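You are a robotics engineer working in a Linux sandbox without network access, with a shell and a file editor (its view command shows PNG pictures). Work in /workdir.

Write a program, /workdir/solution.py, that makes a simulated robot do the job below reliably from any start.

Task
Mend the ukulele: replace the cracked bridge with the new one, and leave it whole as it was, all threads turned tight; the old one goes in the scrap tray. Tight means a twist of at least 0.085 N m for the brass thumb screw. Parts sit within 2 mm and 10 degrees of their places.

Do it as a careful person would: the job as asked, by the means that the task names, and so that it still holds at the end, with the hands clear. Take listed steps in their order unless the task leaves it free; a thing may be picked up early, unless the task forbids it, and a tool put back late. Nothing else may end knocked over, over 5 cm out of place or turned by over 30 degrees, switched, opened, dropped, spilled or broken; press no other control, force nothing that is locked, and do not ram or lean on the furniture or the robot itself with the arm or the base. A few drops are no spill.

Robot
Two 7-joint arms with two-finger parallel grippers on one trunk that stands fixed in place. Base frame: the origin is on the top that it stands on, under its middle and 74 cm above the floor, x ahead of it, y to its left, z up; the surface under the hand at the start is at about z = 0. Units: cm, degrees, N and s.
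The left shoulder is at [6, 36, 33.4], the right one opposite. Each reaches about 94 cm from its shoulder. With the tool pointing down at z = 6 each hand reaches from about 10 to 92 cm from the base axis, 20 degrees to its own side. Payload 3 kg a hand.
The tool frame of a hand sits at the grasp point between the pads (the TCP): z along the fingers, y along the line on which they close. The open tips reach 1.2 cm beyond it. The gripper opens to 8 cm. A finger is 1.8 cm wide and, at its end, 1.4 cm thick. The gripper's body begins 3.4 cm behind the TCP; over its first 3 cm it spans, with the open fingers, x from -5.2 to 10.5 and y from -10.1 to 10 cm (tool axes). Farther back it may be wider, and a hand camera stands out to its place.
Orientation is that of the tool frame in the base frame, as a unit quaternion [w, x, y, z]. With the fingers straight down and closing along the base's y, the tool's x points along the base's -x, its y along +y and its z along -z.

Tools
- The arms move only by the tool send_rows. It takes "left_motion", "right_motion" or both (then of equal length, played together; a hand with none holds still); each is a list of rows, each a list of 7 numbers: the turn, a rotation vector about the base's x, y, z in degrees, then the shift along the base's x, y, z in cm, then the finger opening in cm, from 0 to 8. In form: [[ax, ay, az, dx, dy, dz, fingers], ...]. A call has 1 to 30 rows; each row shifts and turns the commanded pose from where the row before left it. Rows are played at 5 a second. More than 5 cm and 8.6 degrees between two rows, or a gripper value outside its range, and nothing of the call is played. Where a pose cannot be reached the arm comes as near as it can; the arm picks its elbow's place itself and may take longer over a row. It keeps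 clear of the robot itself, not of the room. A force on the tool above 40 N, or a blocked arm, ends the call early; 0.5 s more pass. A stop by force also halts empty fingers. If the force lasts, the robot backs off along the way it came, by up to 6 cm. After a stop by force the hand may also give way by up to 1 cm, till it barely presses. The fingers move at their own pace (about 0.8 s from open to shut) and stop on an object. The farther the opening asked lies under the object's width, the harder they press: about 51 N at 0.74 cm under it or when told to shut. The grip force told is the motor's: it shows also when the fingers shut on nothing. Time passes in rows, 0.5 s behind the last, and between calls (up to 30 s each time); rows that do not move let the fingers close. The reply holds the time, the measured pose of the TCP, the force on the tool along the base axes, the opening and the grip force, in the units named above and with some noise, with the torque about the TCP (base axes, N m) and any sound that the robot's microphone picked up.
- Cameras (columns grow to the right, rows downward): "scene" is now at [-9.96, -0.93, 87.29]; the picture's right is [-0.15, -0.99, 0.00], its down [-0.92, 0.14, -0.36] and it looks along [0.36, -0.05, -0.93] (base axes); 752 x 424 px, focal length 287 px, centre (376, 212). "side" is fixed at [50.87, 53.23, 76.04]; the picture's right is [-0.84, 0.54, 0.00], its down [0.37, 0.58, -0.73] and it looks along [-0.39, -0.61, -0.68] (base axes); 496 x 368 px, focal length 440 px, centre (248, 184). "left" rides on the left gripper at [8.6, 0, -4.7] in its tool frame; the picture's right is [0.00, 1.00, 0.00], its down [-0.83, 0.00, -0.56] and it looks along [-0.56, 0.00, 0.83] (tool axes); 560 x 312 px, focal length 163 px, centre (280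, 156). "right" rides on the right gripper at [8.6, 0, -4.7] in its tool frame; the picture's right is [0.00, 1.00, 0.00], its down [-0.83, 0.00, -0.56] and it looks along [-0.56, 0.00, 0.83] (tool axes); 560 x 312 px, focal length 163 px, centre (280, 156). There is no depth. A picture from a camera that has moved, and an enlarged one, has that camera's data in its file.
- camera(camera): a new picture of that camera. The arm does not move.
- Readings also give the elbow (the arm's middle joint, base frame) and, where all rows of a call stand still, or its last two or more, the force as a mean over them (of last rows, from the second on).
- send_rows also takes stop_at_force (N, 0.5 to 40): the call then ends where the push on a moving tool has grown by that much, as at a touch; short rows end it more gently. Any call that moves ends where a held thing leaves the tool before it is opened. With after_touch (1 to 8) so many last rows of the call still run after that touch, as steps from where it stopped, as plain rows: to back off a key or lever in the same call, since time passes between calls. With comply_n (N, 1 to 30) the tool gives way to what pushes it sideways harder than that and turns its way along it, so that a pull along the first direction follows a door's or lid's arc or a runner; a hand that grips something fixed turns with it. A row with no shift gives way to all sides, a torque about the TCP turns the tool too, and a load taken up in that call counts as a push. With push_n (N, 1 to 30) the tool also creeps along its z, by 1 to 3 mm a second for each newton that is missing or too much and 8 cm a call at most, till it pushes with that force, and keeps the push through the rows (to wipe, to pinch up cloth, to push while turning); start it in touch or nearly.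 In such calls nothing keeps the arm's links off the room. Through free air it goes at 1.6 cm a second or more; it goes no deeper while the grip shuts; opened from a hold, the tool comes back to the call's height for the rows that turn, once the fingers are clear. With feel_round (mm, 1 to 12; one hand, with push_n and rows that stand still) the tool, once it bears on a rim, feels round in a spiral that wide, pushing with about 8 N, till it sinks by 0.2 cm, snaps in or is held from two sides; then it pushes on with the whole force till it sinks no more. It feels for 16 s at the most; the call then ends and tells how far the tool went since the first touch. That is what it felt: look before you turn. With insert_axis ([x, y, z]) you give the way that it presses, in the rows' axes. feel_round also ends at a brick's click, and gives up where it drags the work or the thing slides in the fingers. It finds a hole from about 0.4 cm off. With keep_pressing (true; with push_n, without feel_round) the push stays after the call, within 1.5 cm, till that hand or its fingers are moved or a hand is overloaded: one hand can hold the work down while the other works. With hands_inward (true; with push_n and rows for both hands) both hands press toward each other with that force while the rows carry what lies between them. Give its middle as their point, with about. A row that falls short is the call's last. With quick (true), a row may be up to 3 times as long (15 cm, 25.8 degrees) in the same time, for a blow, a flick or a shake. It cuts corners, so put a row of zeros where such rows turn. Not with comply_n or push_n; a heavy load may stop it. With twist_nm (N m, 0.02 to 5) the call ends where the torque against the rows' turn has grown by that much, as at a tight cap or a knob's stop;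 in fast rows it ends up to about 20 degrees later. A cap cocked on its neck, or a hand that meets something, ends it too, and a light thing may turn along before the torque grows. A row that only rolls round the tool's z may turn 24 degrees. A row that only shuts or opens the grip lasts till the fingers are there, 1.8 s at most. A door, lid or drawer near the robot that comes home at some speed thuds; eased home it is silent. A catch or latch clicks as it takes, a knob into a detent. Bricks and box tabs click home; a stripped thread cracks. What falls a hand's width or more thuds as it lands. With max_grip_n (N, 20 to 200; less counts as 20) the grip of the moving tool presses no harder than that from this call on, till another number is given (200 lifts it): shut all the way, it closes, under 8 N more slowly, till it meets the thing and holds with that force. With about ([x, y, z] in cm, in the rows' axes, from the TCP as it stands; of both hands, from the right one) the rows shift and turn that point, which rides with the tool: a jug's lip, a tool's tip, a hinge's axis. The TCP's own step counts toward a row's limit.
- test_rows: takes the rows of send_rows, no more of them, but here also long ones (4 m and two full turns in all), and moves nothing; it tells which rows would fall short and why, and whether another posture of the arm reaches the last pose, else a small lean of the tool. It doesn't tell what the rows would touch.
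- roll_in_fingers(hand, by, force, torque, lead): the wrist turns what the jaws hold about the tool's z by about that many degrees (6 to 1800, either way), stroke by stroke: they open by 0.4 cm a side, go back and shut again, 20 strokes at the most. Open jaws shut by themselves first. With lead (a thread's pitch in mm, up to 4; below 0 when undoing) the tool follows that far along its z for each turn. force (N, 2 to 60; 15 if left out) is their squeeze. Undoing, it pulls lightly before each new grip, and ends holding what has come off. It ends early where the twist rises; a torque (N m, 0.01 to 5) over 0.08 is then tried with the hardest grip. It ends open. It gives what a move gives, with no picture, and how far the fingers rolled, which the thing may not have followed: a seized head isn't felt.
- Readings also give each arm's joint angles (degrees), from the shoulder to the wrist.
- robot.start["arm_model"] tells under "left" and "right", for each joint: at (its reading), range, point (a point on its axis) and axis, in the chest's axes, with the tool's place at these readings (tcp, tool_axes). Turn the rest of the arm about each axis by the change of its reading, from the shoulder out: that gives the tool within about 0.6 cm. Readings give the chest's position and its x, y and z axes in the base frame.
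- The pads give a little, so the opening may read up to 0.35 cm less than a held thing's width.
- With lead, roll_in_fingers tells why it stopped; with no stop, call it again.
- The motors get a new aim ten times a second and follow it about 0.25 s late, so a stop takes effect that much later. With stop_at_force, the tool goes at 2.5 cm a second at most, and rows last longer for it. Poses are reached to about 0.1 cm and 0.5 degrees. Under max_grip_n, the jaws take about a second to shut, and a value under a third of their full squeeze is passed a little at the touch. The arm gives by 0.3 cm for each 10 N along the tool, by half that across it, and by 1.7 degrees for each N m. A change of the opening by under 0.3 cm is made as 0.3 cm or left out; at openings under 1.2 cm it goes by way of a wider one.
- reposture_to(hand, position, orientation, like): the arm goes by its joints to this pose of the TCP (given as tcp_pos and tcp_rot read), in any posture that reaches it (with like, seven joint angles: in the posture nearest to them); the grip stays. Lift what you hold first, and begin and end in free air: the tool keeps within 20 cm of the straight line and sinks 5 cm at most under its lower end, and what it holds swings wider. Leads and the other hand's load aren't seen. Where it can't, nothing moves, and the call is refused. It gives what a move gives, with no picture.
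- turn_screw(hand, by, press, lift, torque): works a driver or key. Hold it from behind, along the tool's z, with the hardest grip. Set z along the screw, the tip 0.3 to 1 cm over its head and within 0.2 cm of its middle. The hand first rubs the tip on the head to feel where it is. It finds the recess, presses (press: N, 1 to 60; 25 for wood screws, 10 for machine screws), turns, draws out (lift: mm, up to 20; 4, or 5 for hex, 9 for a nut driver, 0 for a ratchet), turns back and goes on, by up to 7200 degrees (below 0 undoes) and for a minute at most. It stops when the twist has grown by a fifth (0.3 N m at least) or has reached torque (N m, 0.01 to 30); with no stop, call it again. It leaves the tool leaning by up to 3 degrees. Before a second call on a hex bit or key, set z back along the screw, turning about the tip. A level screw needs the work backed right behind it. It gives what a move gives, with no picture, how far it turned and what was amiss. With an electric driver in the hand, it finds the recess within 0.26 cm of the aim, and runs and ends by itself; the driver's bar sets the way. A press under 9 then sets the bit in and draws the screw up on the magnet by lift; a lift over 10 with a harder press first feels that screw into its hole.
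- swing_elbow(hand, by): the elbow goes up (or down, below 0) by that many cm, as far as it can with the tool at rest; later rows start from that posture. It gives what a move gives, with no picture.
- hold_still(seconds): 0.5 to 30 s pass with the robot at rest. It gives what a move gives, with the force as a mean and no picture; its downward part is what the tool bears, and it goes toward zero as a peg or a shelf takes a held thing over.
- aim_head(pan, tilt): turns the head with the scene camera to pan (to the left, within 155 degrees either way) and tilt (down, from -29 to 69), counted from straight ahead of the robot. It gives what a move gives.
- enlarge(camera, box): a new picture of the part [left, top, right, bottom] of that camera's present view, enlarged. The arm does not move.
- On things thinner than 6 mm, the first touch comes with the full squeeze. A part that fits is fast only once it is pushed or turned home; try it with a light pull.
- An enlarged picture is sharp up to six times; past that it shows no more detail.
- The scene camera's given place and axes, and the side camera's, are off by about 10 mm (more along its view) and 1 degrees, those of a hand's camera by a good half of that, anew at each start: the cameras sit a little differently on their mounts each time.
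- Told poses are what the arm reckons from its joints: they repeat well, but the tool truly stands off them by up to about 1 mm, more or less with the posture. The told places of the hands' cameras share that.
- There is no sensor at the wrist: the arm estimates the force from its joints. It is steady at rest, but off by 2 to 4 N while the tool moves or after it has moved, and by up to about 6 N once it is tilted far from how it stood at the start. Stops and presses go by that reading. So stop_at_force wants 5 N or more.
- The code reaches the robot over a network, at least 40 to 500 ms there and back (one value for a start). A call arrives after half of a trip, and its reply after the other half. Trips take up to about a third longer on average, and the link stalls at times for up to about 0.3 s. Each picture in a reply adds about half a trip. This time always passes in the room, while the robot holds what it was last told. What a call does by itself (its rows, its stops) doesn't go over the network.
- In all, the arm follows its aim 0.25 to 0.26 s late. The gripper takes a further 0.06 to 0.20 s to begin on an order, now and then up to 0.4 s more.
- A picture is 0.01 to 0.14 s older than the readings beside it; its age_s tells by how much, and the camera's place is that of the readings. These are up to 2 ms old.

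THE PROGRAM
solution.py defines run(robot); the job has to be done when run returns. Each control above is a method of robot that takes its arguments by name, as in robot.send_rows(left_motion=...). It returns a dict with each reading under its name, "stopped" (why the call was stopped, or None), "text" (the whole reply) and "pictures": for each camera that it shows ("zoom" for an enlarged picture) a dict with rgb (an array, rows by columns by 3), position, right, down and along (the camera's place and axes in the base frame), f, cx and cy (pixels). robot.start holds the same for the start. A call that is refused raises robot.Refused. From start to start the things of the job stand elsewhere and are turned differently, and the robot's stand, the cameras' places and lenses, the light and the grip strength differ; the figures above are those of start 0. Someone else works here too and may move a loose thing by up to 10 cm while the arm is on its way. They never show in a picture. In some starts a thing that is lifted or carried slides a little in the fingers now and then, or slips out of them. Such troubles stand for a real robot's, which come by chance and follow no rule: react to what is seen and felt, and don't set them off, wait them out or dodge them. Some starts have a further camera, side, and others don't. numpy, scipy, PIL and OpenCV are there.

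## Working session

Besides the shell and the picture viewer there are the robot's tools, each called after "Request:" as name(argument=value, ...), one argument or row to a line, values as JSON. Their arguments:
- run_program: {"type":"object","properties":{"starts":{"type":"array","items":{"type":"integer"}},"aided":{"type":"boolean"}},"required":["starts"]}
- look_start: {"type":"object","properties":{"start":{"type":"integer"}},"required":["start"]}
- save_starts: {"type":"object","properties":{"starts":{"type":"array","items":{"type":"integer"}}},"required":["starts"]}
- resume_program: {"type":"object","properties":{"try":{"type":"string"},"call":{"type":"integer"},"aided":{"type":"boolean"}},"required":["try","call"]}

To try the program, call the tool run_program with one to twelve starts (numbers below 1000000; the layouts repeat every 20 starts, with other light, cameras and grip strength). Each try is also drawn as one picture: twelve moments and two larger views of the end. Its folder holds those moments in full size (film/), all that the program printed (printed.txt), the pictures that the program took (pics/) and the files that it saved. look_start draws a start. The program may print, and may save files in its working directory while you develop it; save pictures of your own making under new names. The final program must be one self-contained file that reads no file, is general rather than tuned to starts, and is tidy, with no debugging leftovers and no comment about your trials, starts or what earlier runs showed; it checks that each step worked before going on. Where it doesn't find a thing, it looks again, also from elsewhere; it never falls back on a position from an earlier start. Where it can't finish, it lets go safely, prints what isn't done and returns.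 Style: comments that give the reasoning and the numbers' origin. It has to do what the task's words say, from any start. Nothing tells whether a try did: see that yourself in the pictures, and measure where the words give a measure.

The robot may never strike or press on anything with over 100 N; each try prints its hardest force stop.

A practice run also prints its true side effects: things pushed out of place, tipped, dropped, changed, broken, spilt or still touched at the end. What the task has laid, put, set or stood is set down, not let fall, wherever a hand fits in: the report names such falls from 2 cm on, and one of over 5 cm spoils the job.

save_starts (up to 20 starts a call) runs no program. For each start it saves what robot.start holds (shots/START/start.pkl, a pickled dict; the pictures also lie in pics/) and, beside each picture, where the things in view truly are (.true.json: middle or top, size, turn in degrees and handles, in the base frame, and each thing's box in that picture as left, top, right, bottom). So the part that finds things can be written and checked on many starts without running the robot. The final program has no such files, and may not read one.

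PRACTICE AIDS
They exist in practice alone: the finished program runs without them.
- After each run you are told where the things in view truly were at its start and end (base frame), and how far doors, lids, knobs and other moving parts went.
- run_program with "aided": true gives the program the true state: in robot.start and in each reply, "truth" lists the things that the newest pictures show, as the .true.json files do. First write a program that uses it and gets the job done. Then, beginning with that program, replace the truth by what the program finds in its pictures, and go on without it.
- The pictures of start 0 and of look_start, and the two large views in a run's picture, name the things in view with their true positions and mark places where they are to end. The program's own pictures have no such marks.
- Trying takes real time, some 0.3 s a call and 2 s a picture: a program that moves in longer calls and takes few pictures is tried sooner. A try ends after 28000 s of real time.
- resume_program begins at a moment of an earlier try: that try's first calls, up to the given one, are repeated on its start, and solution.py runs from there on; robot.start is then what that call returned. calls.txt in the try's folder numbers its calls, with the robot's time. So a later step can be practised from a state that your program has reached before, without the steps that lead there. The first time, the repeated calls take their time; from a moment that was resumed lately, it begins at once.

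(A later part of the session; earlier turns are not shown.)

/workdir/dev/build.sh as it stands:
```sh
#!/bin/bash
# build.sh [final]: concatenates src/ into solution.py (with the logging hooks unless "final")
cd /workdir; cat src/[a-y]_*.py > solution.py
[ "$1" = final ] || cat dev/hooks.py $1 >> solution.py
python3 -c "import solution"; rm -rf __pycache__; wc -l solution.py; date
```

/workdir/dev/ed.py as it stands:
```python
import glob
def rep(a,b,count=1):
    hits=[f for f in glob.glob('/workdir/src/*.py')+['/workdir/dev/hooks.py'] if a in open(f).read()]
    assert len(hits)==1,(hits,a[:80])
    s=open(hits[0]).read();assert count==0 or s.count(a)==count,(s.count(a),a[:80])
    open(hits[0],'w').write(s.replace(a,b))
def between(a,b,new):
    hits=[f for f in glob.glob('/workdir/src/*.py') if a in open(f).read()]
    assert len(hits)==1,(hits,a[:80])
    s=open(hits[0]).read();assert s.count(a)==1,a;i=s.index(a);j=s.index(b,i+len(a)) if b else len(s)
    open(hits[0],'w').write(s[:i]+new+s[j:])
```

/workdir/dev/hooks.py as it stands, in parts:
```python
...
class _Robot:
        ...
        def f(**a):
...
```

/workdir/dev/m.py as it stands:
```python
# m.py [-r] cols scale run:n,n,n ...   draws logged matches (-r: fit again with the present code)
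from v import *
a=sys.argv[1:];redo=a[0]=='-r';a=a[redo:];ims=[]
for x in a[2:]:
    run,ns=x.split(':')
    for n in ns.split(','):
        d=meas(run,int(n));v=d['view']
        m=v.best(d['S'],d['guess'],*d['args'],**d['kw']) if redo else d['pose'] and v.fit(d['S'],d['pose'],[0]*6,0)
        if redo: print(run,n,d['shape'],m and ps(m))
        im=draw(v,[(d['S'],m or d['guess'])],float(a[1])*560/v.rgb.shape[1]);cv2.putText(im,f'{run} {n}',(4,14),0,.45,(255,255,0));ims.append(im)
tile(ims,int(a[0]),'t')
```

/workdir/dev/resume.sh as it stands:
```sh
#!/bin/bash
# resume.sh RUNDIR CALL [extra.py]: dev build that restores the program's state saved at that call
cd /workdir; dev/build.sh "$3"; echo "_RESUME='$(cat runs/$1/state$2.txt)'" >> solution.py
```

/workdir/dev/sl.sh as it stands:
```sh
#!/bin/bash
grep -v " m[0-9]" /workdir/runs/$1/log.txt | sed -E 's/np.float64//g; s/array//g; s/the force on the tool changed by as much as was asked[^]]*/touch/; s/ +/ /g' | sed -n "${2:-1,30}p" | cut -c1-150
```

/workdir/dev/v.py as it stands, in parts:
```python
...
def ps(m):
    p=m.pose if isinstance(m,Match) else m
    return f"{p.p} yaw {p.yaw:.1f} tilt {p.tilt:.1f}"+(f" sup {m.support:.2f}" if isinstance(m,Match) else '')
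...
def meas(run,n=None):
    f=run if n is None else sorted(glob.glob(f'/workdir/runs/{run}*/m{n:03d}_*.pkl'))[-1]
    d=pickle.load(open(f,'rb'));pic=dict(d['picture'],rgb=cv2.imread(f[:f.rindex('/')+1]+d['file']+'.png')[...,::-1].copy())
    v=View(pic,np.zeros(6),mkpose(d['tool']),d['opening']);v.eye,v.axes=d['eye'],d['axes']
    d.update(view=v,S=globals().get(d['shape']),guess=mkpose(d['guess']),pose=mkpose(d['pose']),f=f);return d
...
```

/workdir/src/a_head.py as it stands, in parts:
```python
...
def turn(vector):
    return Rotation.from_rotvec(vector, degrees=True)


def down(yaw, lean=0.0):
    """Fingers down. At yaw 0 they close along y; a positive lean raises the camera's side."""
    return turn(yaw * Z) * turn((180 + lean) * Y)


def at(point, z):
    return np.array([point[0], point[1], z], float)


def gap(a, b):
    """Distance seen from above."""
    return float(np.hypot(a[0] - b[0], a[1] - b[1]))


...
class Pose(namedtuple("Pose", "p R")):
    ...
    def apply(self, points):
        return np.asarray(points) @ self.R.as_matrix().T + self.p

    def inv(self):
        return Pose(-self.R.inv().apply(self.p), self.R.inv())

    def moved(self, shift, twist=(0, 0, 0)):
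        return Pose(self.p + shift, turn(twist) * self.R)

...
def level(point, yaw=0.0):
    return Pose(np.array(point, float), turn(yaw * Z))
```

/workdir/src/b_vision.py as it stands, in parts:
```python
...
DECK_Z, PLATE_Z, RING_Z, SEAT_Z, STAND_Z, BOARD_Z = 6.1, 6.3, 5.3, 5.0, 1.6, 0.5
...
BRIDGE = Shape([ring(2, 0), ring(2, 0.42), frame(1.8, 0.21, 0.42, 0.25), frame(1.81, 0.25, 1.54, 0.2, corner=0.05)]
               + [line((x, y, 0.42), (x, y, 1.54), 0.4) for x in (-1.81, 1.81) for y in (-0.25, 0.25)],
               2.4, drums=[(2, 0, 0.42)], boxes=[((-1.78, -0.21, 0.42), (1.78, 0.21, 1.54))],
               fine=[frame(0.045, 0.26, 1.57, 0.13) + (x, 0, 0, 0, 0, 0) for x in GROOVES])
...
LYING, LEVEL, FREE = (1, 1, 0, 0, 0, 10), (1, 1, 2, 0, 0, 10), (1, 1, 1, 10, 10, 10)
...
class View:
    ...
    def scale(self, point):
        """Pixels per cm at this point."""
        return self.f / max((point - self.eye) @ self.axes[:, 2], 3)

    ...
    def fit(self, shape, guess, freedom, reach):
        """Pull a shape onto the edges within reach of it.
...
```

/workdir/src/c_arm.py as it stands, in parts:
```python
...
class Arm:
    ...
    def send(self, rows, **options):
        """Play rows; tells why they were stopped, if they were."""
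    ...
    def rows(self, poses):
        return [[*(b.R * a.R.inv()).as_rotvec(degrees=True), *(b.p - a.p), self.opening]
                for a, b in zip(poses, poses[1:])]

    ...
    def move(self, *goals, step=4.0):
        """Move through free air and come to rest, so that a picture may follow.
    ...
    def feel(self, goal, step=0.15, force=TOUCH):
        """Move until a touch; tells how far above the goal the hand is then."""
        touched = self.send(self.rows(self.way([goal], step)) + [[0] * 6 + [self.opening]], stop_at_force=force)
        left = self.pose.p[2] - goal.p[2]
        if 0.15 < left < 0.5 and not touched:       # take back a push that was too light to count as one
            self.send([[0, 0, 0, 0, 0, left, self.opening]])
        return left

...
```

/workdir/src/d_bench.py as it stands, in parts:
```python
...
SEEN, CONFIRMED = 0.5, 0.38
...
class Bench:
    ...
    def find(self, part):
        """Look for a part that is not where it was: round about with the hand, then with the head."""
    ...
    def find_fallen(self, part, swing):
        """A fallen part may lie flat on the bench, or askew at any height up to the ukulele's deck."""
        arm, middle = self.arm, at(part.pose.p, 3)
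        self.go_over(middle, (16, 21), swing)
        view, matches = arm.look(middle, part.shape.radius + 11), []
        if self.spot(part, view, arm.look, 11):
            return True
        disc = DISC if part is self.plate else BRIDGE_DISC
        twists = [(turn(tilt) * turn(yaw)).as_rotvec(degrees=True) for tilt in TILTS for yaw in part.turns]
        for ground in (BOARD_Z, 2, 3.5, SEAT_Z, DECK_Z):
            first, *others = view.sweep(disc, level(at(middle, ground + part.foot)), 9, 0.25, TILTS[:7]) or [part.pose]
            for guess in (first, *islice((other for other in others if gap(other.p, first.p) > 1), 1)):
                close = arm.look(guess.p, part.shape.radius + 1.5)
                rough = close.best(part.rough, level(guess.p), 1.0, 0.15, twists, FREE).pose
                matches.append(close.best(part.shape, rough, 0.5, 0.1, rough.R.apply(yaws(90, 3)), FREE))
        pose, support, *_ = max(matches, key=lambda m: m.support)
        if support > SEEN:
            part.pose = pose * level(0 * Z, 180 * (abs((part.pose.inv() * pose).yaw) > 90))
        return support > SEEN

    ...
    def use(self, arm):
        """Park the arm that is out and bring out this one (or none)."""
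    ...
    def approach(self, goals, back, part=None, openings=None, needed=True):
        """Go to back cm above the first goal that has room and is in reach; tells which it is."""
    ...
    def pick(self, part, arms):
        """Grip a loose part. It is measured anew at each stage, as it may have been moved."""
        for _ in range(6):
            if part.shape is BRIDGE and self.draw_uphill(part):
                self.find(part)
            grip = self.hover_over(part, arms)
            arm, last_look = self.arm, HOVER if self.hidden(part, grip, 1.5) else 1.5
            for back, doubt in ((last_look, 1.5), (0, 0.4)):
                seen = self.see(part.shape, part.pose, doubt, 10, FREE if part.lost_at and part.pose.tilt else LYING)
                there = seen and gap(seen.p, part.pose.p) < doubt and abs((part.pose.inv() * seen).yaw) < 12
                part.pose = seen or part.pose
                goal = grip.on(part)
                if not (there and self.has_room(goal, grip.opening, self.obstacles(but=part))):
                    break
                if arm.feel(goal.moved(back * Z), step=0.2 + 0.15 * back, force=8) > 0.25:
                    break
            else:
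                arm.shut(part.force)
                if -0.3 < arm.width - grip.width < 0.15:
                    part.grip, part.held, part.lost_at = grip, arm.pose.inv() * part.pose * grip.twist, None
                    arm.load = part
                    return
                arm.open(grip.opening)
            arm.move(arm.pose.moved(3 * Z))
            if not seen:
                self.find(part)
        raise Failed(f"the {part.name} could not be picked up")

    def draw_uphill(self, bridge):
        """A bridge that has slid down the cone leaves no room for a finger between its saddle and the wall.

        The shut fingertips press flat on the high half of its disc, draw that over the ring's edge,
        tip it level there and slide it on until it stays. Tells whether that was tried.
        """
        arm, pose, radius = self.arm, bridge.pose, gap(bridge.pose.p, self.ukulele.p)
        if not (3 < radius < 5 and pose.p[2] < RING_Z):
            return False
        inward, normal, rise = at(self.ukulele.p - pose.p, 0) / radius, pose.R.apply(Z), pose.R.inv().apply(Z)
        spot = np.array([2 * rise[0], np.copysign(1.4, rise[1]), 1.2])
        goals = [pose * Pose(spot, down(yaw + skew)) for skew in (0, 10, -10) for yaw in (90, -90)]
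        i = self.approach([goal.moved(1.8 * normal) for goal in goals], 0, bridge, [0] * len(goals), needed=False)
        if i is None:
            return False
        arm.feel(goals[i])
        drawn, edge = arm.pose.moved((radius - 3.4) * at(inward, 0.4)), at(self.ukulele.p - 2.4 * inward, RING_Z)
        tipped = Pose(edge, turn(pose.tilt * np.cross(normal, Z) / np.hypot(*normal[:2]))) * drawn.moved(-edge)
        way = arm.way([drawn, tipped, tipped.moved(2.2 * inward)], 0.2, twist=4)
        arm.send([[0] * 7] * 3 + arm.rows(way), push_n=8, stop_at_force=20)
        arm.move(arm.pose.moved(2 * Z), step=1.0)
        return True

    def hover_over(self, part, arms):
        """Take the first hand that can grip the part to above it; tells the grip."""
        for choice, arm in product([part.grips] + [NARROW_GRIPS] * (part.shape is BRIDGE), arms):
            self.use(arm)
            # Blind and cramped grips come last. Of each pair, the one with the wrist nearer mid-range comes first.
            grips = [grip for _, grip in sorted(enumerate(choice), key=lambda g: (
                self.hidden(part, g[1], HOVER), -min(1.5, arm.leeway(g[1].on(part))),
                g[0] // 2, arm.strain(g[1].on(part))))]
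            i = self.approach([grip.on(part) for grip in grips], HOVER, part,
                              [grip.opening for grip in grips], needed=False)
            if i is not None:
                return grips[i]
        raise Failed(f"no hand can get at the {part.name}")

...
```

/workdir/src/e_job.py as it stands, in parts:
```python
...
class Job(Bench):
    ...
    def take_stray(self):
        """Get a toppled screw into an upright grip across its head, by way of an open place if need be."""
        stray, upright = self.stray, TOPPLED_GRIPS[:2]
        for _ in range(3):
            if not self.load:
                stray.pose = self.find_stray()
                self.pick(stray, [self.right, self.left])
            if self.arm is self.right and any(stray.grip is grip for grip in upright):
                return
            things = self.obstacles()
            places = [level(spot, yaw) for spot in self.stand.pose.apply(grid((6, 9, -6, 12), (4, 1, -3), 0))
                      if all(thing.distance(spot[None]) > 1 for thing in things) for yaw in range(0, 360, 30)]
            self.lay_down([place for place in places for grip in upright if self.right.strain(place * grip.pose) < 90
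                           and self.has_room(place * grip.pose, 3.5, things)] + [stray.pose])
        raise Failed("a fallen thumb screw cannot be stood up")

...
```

Request:
resume_program(
  try="045_start210",
  call=190,
)

```text
start 210: the program ran to its end; ended at 1096 s after 485 calls; force stops 2, the hardest at 40 N; side effects: none; picture: runs/051_start210/film.png
truly, at the start (base frame, cm): new bridge middle [22.2, 13.9, 0.8], turned -41.0 degrees; cover plate middle [22.0, -2.0, 6.6], turned -90.0 degrees; brass thumb screw middle [22.0, 5.3, 6.2], turned -90.0 degrees; brass thumb screw middle [22.0, -9.3, 6.2], turned -90.0 degrees; cracked bridge middle [22.0, -2.0, 5.8], turned -90.0 degrees; scrap tray top [14.0, -25.5, 0.4], turned 90.0 degrees; resonator leaflet middle [49.0, -3.4, 13.3], turned -101.0 degrees; polish bottle middle [27.5, -53.5, 4.1], turned -90.0 degrees; pickup leaflet middle [52.9, 50.0, 13.3], turned -90.0 degrees; black screw coil middle [32.5, 39.0, 0.6], turned -90.0 degrees; duster middle [43.9, -64.3, 2.5], its own corners [[45.1, -54.6, 0.1], [40.9, -63.3, 0.1], [43.8, -70.9, 0.1], [42.7, -60.4, 4.2]], 16% lying open
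truly, at the end (base frame, cm): new bridge middle [22.2, 13.9, 0.8], turned -41.0 degrees; cover plate middle [5.9, 17.6, 1.1], turned -155.0 degrees; brass thumb screw middle [16.1, 18.6, 1.6], turned 110.0 degrees; brass thumb screw middle [16.1, 14.5, 1.6], turned 108.0 degrees; cracked bridge middle [18.0, -0.3, 5.3], turned 163.0 degrees; scrap tray top [14.0, -25.5, 0.4], turned 90.0 degrees
r 3.97 z 4.39 tilt 23 skew 23 | r 1.66 z 5.34 tilt 1 skew 25 | ok [0.  0.  1.8] twist [0. 0. 0.] lean 0 0.5 seen True [-0.    0.01 -0.  ] [-0. -0. -0.]
r 3.92 z 4.36 tilt 24 skew -1 | r 1.39 z 5.32 tilt 1 skew -6 | ok [0.  0.  1.8] twist [0. 0. 0.] lean 0 0.5 seen True [ 0.03  0.03 -0.17] [ 1. -2. -1.]
r 4.28 z 4.6 tilt 24 skew -26 | Could not take 1: no hand can get at the cracked bridge
r 4.16 z 4.5 tilt 24 skew -27 | Could not take 1: no hand can get at the cracked bridge
r 4.16 z 4.52 tilt 24 skew -26 | r 1.57 z 5.34 tilt 1 skew -17 | ok [0.  0.  1.8] twist [0. 0. 0.] lean 0 0.5 seen True [0.02 0.02 0.01] [ 0.  1. -1.]
r 3.63 z 4.6 tilt 23 skew 77 | r 1.47 z 5.38 tilt 1 skew 73 | ok [0.  0.  1.8] twist [0. 0. 0.] lean 0 0.5 seen True [0.02 0.04 0.02] [ 1.  0. -0.]
r 4.19 z 4.52 tilt 23 skew 47 | r 1.58 z 5.3 tilt 1 skew 53 | ok [0.  0.  1.8] twist [0. 0. 0.] lean 0 0.5 seen True [-0.03  0.03 -0.05] [ 0. -0. -0.]
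r 3.79 z 4.59 tilt 23 skew -60 | r 1.52 z 5.3 tilt 1 skew -62 | ok [0.  0.  1.8] twist [0. 0. 0.] lean 0 0.5 seen True [-0.02 -0.01 -0.04] [ 0.  0. -0.]
r 4.08 z 4.58 tilt 24 skew 13 | r 3.94 z 4.61 tilt 24 skew 6 | ok [0.  0.7 2.2] twist [0. 0. 0.] lean 15 3.6 seen True [ 0.   -0.01  0.  ] [ 0. -0. -0.]
```

```bash
cd /workdir && dev/sl.sh 051_start210 1,200 | grep -v "find\|None\|measure_load\|shut" | sed -n '/STEP take 1/,/STEP put 2/p;/STEP take 5/,$p'; grep "40 N" runs/051_start210/log.txt | cut -c1-250;  grep "!" runs/051_start210/log.txt | cut -c1-60,140-220
```

```text
626#280 #### STEP take 1
631#283 approach (0, 'left', ([22.04, 1.83, 19. ]), ([-110., 0., 0., -0.]), [54, -15, 11, 159, 5, 36, -49])
631#299 == pick cracked bridge cpu58
651#301 approach (0, 'left', ([21.45, 1.97, 7.93]), ([-115., -23., -6., -0.]), [-24, -34, 108, 158, 120, 29, -139])
654#302 ! send_rows ['stopped in row 11 (left hand): touch] [21.49, 1.58, 6.7] [-0.5, 2.2, -0.7] 0.0
656#303 ! send_rows ['stopped in row 6 (left hand): touch] [21.57, 1.37, 6.78] [0.3, 1.6, -0.7] 0.0
657#304 draw_uphill True
659#306 approach (0, 'left', ([21.99, 1.92, 19.05]), ([-110., -0., -0., -0.]), [-1, -39, 71, 156, 50, 51, -81])
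659#322 XXXX Failed('no hand can get at the cracked bridge') ['take', 'pick', 'hover_over']
675#324 approach (0, 'left', ([22. , 1.8 , 19.04]), ([-110., -0., -0., -0.]), [-1, -39, 72, 156, 50, 51, -81])
675#340 == pick cracked bridge cpu81
693#342 approach (0, 'left', ([21.43, 1.81, 7.8 ]), ([-114., -23., -5., -0.]), [-28, -30, 110, 157, 120, 26, -140])
696#343 ! send_rows ['stopped in row 10 (left hand): touch] [21.64, 1.41, 6.75] [-0.5, 1.6, 0.1] 0.08
698#344 ! send_rows ['stopped in row 10 (left hand): the force on the tool passed its limit at 40 N (the readings are from after the'] [21.65, 0.78, 7
700#345 draw_uphill True
702#347 approach (0, 'left', ([21.96, 1.83, 19.03]), ([-110., -0., -0., -0.]), [1, -36, 70, 156, 47, 49, -79])
702#363 XXXX Failed('no hand can get at the cracked bridge') ['take', 'pick', 'hover_over']
718#365 approach (0, 'left', ([21.96, 1.82, 19.03]), ([-110., -0., -0., 0.]), [1, -36, 70, 156, 47, 49, -79])
718#381 == pick cracked bridge cpu103
736#383 approach (0, 'left', ([21.44, 1.95, 7.77]), ([-114., -23., -5., 0.]), [-28, -30, 110, 157, 121, 26, -141])
739#384 ! send_rows ['stopped in row 11 (left hand): touch] [21.54, 1.39, 6.76] [0.3, 1.4, 1.3] 0.0
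746#386 draw_uphill True
748#388 approach (0, 'left', ([22. , 1.84, 18.99]), ([-110., -0., -0., 0.]), [-2, -41, 73, 156, 52, 52, -82])
766#406 approach (0, 'left', ([22.09, -0.59, 12.16]), ([-24., -0., 0., 0.]), [-19, -50, 94, 150, 71, 54, -6])
776#414 #### STEP put 2
1001#586 #### STEP take 5
1004#589 approach (0, 'left', ([18.69, -0.18, 18.97]), ([-116., -0., -0., 0.]), [18, -23, 57, 157, 31, 40, -67])
1004#605 == pick cracked bridge cpu190
1024#607 approach (0, 'left', ([18.73, 0.17, 8.02]), ([-18., -17., -18., -0.]), [-53, -19, 133, 169, 5, -21, 61])
1027#608 ! send_rows ['stopped in row 11 (left hand): touch] [19.08, -0.13, 6.75] [-1.7, 2.0, 1.2] 0.0
1032#609 ! send_rows ['stopped in row 22 (left hand): the force on the tool passed its limit at 40 N (the readings are from after the'] [21.14, -1.7, 
1033#610 draw_uphill True
1038#612 approach (0, 'left', ([18.76, -0.16, 19.08]), ([-115., -0., -0., 0.]), [-65, 20, 132, 157, -24, 38, -28])
1056#630 approach (108, 'left', ([17.97, -0.51, 11.72]), ([-197., -11., -37., 0.]), [-64, 0, 142, 158, -89, 33, -36])
1066#638 #### STEP get the hands clear
1068#640 approach (0, 'left', ([18.15, -0.4 , 11.88]), ([-197., -10., -37., -0.]), [-60, 0, 137, 158, -88, 34, -38])
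1075#647 line_up [-0.01 0.03 1.41]
1079#648 ! send_rows ['stopped in row 16 (left hand): touch] [18.14, -0.49, 7.0] [0.4, 1.3, 1.2] 3.61
1079#648 set_down ((0.02), '[18.43 -0.5 4.63] y-107.1 t23.5')
698#344   ! send_rows ['stopped in row 10 (left hand): the force on the tool passed its limit at 40 N (the readings are from after the'] [21.65, 0.78, 7.03] [0.0, 1.7, 0.3] 0.08
1032#609   ! send_rows ['stopped in row 22 (left hand): the force on the tool passed its limit at 40 N (the readings are from after the'] [21.14, -1.7, 7.06] [0.5, 0.6, -0.9] 0.0
507#190   ! send_rows ['stopped in row 11 (left hand): the f1.01, -5.34, 6.65] [0.5, 0.2, -0.9] 0.0
579#246   ! send_rows ['stopped in row 11 (left hand): the f1.92, -5.48, 6.63] [1.2, 1.3, -0.4] 0.0
654#302   ! send_rows ['stopped in row 11 (left hand): the f1.49, 1.58, 6.7] [-0.5, 2.2, -0.7] 0.0
656#303   ! send_rows ['stopped in row 6 (left hand): the fo1.57, 1.37, 6.78] [0.3, 1.6, -0.7] 0.0
696#343   ! send_rows ['stopped in row 10 (left hand): the f1.64, 1.41, 6.75] [-0.5, 1.6, 0.1] 0.08
698#344   ! send_rows ['stopped in row 10 (left hand): the f1.65, 0.78, 7.03] [0.0, 1.7, 0.3] 0.08
739#384   ! send_rows ['stopped in row 11 (left hand): the f1.54, 1.39, 6.76] [0.3, 1.4, 1.3] 0.0
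813#440   ! send_rows ['stopped in row 10 (left hand): the f8.51, -2.06, 6.68] [0.5, 2.3, 0.3] 0.0
884#496   ! send_rows ['stopped in row 10 (left hand): the f5.74, -1.92, 6.71] [-0.3, 2.0, 0.2] 0.0
956#552   ! send_rows ['stopped in row 12 (left hand): the f4.64, -4.31, 6.66] [0.8, 1.6, 0.3] 0.0
1027#608   ! send_rows ['stopped in row 11 (left hand): the 19.08, -0.13, 6.75] [-1.7, 2.0, 1.2] 0.0
1032#609   ! send_rows ['stopped in row 22 (left hand): the 21.14, -1.7, 7.06] [0.5, 0.6, -0.9] 0.0
1079#648   ! send_rows ['stopped in row 16 (left hand): the 18.14, -0.49, 7.0] [0.4, 1.3, 1.2] 3.61
```

```bash
cd /workdir/dev && cat > /tmp/e.py <<'EOF'
from ed import *
between("    def draw_uphill(self, bridge):","    def hover_over(",'''    def draw_uphill(self, bridge):
        """A bridge that has slid down the cone leaves no room for a finger between its saddle and the wall.

        The shut fingertips press flat on the high half of its disc, draw that over the ring's edge,
        tip it level there and slide it on until it stays. Tells whether that was tried.
        """
        pose, radius = bridge.pose, gap(bridge.pose.p, self.ukulele.p)
        if not (3 < radius < 5 and pose.p[2] < RING_Z and pose.tilt > 10):
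            return False
        inward, normal, rise = at(self.ukulele.p - pose.p, 0) / radius, pose.R.apply(Z), pose.R.inv().apply(Z)
        arm = self.left if normal[1] < 0 else self.right        # a hand leans best away from its shoulder
        self.use(arm)
        spot = np.array([2 * rise[0], np.copysign(1.4, rise[1]), 1.2])
        goals = sorted((pose * Pose(spot, down(yaw)) for yaw in (90, -90)), key=arm.strain)
        i = self.approach([goal.moved(1.8 * normal) for goal in goals], 0, bridge, [0, 0], needed=False)
        if i is None:
            return False
        arm.feel(goals[i])
        drawn, edge = arm.pose.moved((radius - 3.4) * at(inward, 0.4)), at(self.ukulele.p - 2.4 * inward, RING_Z)
        tipped = Pose(edge, turn(pose.tilt * np.cross(normal, Z) / np.hypot(*normal[:2]))) * drawn.moved(-edge)
        way = arm.way([drawn, tipped, tipped.moved(1.9 * inward)], 0.18, twist=3.5)
        arm.send([[0] * 7] * 3 + arm.rows(way), push_n=8, stop_at_force=20)
        arm.move(arm.pose.moved(2 * Z), step=1.0)
        return True

''')
rep("""        for _ in range(6):
            if part.shape is BRIDGE and self.draw_uphill(part):
                self.find(part)
""","""        for _ in range(3):
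            if part.shape is BRIDGE and self.draw_uphill(part):
                self.find(part)
        for _ in range(6):
""")
EOF
PYTHONPATH=. python3 /tmp/e.py;  sed -i 's/enumerate(\[(270,0),.*\]): out/enumerate([(90,-20),(150,10),(110,30),(60,0),(200,-10),(240,-35)]): out/' x_gutter.py
cd ..; dev/resume.sh 045_start210 169 dev/x_gutter.py
```

```text
1734 solution.py
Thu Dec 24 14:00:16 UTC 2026
```

Request:
resume_program(
  try="045_start210",
  call=190,
)

```text
start 210: the program ran to its end; ended at 1164 s after 502 calls; force stops 1, the hardest at 40 N; side effects: none; picture: runs/052_start210/film.png
truly, at the start (base frame, cm): new bridge middle [22.2, 13.9, 0.8], turned -41.0 degrees; cover plate middle [22.0, -2.0, 6.6], turned -90.0 degrees; brass thumb screw middle [22.0, 5.3, 6.2], turned -90.0 degrees; brass thumb screw middle [22.0, -9.3, 6.2], turned -90.0 degrees; cracked bridge middle [22.0, -2.0, 5.8], turned -90.0 degrees; scrap tray top [14.0, -25.5, 0.4], turned 90.0 degrees; resonator leaflet middle [49.0, -3.4, 13.3], turned -101.0 degrees; polish bottle middle [27.5, -53.5, 4.1], turned -90.0 degrees; pickup leaflet middle [52.9, 50.0, 13.3], turned -90.0 degrees; black screw coil middle [32.5, 39.0, 0.6], turned -90.0 degrees; duster middle [43.9, -64.3, 2.5], its own corners [[45.1, -54.6, 0.1], [40.9, -63.3, 0.1], [43.8, -70.9, 0.1], [42.7, -60.4, 4.2]], 16% lying open
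truly, at the end (base frame, cm): new bridge middle [22.2, 13.9, 0.8], turned -41.0 degrees; cover plate middle [5.9, 17.6, 1.1], turned -155.0 degrees; brass thumb screw middle [16.1, 18.6, 1.6], turned 110.0 degrees; brass thumb screw middle [16.1, 14.5, 1.6], turned 108.0 degrees; cracked bridge middle [21.1, -3.5, 6.1], turned -158.0 degrees; scrap tray top [14.0, -25.5, 0.4], turned 90.0 degrees
r 3.96 z 4.4 tilt 23 skew 23 | r 1.86 z 5.31 tilt 1 skew 27 | ok [0.  0.  1.8] twist [0. 0. 0.] lean 0 0.5 seen True [-0.03  0.03  0.  ] [-0.  0. -0.]
r 4.26 z 4.56 tilt 24 skew -26 | r 1.81 z 5.31 tilt 1 skew -18 | ok [0.  0.  1.8] twist [0. 0. 0.] lean 0 0.5 seen True [-0.07 -0.    0.  ] [0. 0. 0.]
r 3.96 z 4.56 tilt 24 skew 16 | r 1.69 z 5.31 tilt 1 skew 19 | ok [0.  0.  1.8] twist [0. 0. 0.] lean 0 0.5 seen True [-0.03  0.05  0.  ] [-0. -0. -0.]
r 4.08 z 4.49 tilt 24 skew 34 | r 1.91 z 5.32 tilt 1 skew 31 | ok [0.  0.  1.8] twist [0. 0. 0.] lean 0 0.5 seen True [-0.02 -0.08 -0.01] [ 1. -0. -0.]
r 4.17 z 4.56 tilt 24 skew -4 | r 1.93 z 5.33 tilt 1 skew -3 | ok [0.  0.  1.8] twist [0. 0. 0.] lean 0 0.5 seen True [-0.02  0.07  0.  ] [-0.  0. -0.]
r 4.08 z 4.43 tilt 23 skew -14 | r 1.73 z 5.35 tilt 1 skew -18 | ok [0.  0.  1.8] twist [0. 0. 0.] lean 0 0.5 seen True [-0.04 -0.02 -0.04] [ 0. -1. -0.]
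r 4.05 z 4.43 tilt 23 skew -39 | Could not take 5: no hand can get at the cracked bridge
r 14.4 z 0.94 tilt 48 skew -44 | Could not take 5: no hand can get at the cracked bridge
r 1.67 z 5.32 tilt 0 skew -37 | r 1.74 z 5.35 tilt 1 skew -39 | ok [0.  0.  1.8] twist [0. 0. 0.] lean 0 0.5 seen True [ 0.02  0.05 -0.01] [ 0.  1. -1.]
```

```bash
cd /workdir && grep "40 N" -B3 runs/052_start210/log.txt | cut -c1-180; sed -n '/STEP take 5/,$p' runs/052_start210/log.txt | grep -E "find_fallen|s0.[5-9]|draw" | head -24 | cut -c1-110
```

```text
484#187 == pick cracked bridge cpu11
502#189    approach (0, 'left', array([20.85, -5.65,  7.72]), array([-81.,  22.,  -6.,  -0.]), [79, 19, -5, 134, -13, 47, 4])
505#190   ! send_rows ['stopped in row 10 (left hand): the force on the tool changed by as much as was asked; the commanded pose now l'] [20.94, -5.26, 6.68] [0.6, 1.1, -1.2] 0.0
511#191   ! send_rows ['stopped in row 25 (left hand): the force on the tool passed its limit at 40 N (the readings are from after the'] [21.7, -2.38, 7.03] [0.6, 2.3, 0.5] 0.0
1021#559     m332_BRIDGE r 1.0 free [19.91 -5.5   4.44] y-70.5 t22.9 s0.77
1021#559     m333_BRIDGE r 0.5 free [19.91 -5.5   4.44] y-70.6 t22.9 s0.79
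1021#561     m336_BRIDGE r 1.0 free [19.91 -5.5   4.44] y-70.5 t23.1 s0.82
1021#561     m337_BRIDGE r 0.5 free [19.91 -5.51  4.43] y-70.4 t22.9 s0.81
1021#563     m341_BRIDGE r 0.5 free [20.08 -4.45  6.31] y-73.7 t23.0 s0.52
1021#564    find_fallen (np.True_, '[19.91 -5.51  4.43] y-70.4 t22.9')
1045#569    draw_uphill True
1048#582     m357_BRIDGE r 1.0 free [19.89 -5.35  4.48] y-70.4 t27.7 s0.53
1048#582     m358_BRIDGE r 0.5 free [19.83 -5.45  4.48] y-69.3 t23.5 s0.76
1048#585     m363_BRIDGE r 1.0 free [19.82 -5.46  4.47] y-68.8 t23.1 s0.74
1048#585     m364_BRIDGE r 0.5 free [19.81 -5.46  4.46] y-68.6 t22.9 s0.73
1048#587    find_fallen (np.True_, '[19.83 -5.45  4.48] y-69.3 t23.5')
1076#592    draw_uphill True
1079#606     m384_BRIDGE r 1.0 free [ 22.58 -15.86   1.59] y40.3 t45.8 s0.68
1079#606     m385_BRIDGE r 0.5 free [ 22.6  -16.45   0.93] y45.6 t48.5 s0.83
1079#607     m386_BRIDGE r 1.0 free [21.18 -3.54  5.33] y-68.0 t0.8 s0.74
1079#607     m387_BRIDGE r 0.5 free [21.19 -3.53  5.33] y-68.1 t0.9 s0.74
1079#609     m390_BRIDGE r 1.0 free [21.19 -3.54  5.33] y-68.5 t0.8 s0.75
1079#609     m391_BRIDGE r 0.5 free [21.19 -3.54  5.33] y-68.3 t0.9 s0.75
1079#610    find_fallen (np.True_, '[ 22.6  -16.45   0.93] y-134.4 t48.5')
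1079#610    draw_uphill False
1095#623     m407_BRIDGE r 1.0 free [ 22.58 -15.69   1.75] y-49.6 t44.6 s0.59
1095#623     m408_BRIDGE r 0.5 free [ 22.67 -16.44   0.94] y-41.2 t48.3 s0.81
1095#624     m409_BRIDGE r 1.0 free [ 21.07 -15.74   1.7 ] y-43.3 t44.5 s0.60
```

```bash
cd /workdir && python3 dev/m.py 2 1.2 052_start210:385,391 && cd dev && cat > /tmp/t.py <<'EOF'
from v import *
for n in (385,391,408,364):
    d=meas('052_start210',n);m=d['view'].fit(BRIDGE,d['pose'],FREE,.1);print(n,ps(m),len(m.points),d['view'].scale(m.pose.p))
EOF
PYTHONPATH=. python3 /tmp/t.py
```

```text
Traceback (most recent call last):
  File "/tmp/t.py", line 1, in <module>
    from v import *
  File "/workdir/dev/v.py", line 2, in <module>
    from u import *
  File "/workdir/dev/u.py", line 1, in <module>
    import pickle,json,glob,numpy as np,cv2
ModuleNotFoundError: No module named 'cv2'
```

View /workdir/pics/t.png

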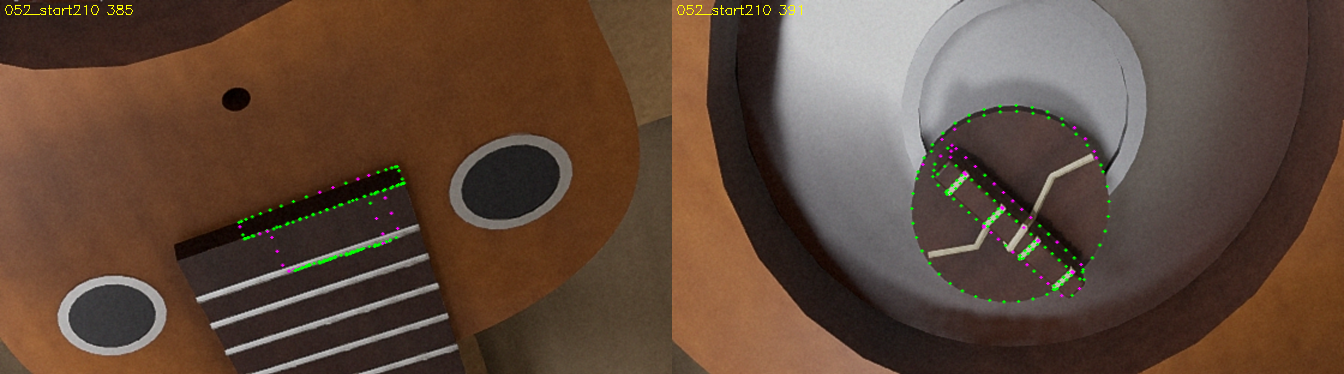

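```bash
cd /workdir/dev && cat > e_.py <<'EOF'
from ed import *
rep("""        pose, support, *_ = max(matches, key=lambda m: m.support)
        if support > SEEN:
""","""        # Seen edge-on, the outline would also match the frets.
        pose, support, *_ = max(matches, key=lambda m: m.support * (m.pose.inv().apply(view.eye)[2] > 8))
        if support > SEEN:
""")
EOF
python3 e_.py; cd ..; cat > dev/x_lost.py <<'EOF'


def _xsteps(j,f=Job.steps):
    def first():
        j.old.pose=j.old.lost_at=level((20.3,-6.2,11));j.arm=j.left
    out=f(j);return [(out[10][0],first)]+out[10:13]
Job.steps=_xsteps
EOF
dev/resume.sh 045_start210 169 dev/x_lost.py; cat dev/x_screwdrop.py; ls dev
```

```text
1719 solution.py
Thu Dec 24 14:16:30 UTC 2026
def _steps(j,f=Job.steps):
    out=f(j)[:5]
    for k in range(5):
        n=f'stow{k}';_D['plan'][n]=_rd.uniform(.1,1);out.append((n,lambda:j.stow_screw(1)))
        n=f'fetch{k}';_D['plan'][n]=_rd.uniform(.1,1);out.append((n,lambda:j.fetch_screw(1)))
        out.append(('unthread',lambda:j.spin(1,.5,200)))
    return out[:12]
Job.steps=_steps
_rs=Job.right_screw
def _rs2(j,s):
    _rs(j,s);j.measure_load(SCREW)
Job.right_screw=_rs2
build.sh
cal0.py
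drop.py
e1.py
e2.py
e3.py
e4.py
e5.py
e6.py
e7.py
e8.py
e_.py
ed.py
ends.py
f.py
fallen.pkl
hooks.py
lg.sh
lib.py
lib2.py
m.py
resume.sh
seq.py
seq2.py
show.sh
sl.sh
slides.py
sol_031.py
sol_037.py
sum.sh
t1.py
t10.py
t11.py
t12.py
t13.py
t14.py
t2.py
t20.py
t21.py
t22.py
t23.py
t24.py
t25.py
t26.py
t27.py
t28.py
t3.py
t4.py
t5.py
t6.py
t7.py
t8.py
t9.py
u.py
v.py
x1.py
x2.py
x_191.py
x_drag.py
x_grips.py
x_grips2.py
x_gutter.py
x_lost.py
x_partdrop.py
x_screwdrop.py
x_tq.py
x_tray.py
z.py
```

Request:
resume_program(
  try="045_start210",
  call=190,
)

```text
start 210: the program ran to its end; ended at 646 s after 109 calls; force stops 0; side effects: none; picture: runs/053_start210/film.png
truly, at the start (base frame, cm): new bridge middle [22.2, 13.9, 0.8], turned -41.0 degrees; cover plate middle [22.0, -2.0, 6.6], turned -90.0 degrees; brass thumb screw middle [22.0, 5.3, 6.2], turned -90.0 degrees; brass thumb screw middle [22.0, -9.3, 6.2], turned -90.0 degrees; cracked bridge middle [22.0, -2.0, 5.8], turned -90.0 degrees; scrap tray top [14.0, -25.5, 0.4], turned 90.0 degrees; resonator leaflet middle [49.0, -3.4, 13.3], turned -101.0 degrees; polish bottle middle [27.5, -53.5, 4.1], turned -90.0 degrees; pickup leaflet middle [52.9, 50.0, 13.3], turned -90.0 degrees; black screw coil middle [32.5, 39.0, 0.6], turned -90.0 degrees; duster middle [43.9, -64.3, 2.5], its own corners [[45.1, -54.6, 0.1], [40.9, -63.3, 0.1], [43.8, -70.9, 0.1], [42.7, -60.4, 4.2]], 16% lying open
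truly, at the end (base frame, cm): new bridge middle [22.2, -1.9, 5.8], turned 90.0 degrees; cover plate middle [22.1, -1.9, 6.6], turned -90.0 degrees; brass thumb screw middle [16.1, 18.6, 1.6], turned 110.0 degrees; brass thumb screw middle [16.1, 14.5, 1.6], turned 108.0 degrees; cracked bridge middle [13.9, -23.4, 1.2], turned -9.0 degrees; scrap tray top [14.0, -25.5, 0.4], turned 90.0 degrees
```

```bash
cd /workdir
dev/build.sh
```

```text
1712 solution.py
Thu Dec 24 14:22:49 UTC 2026
```

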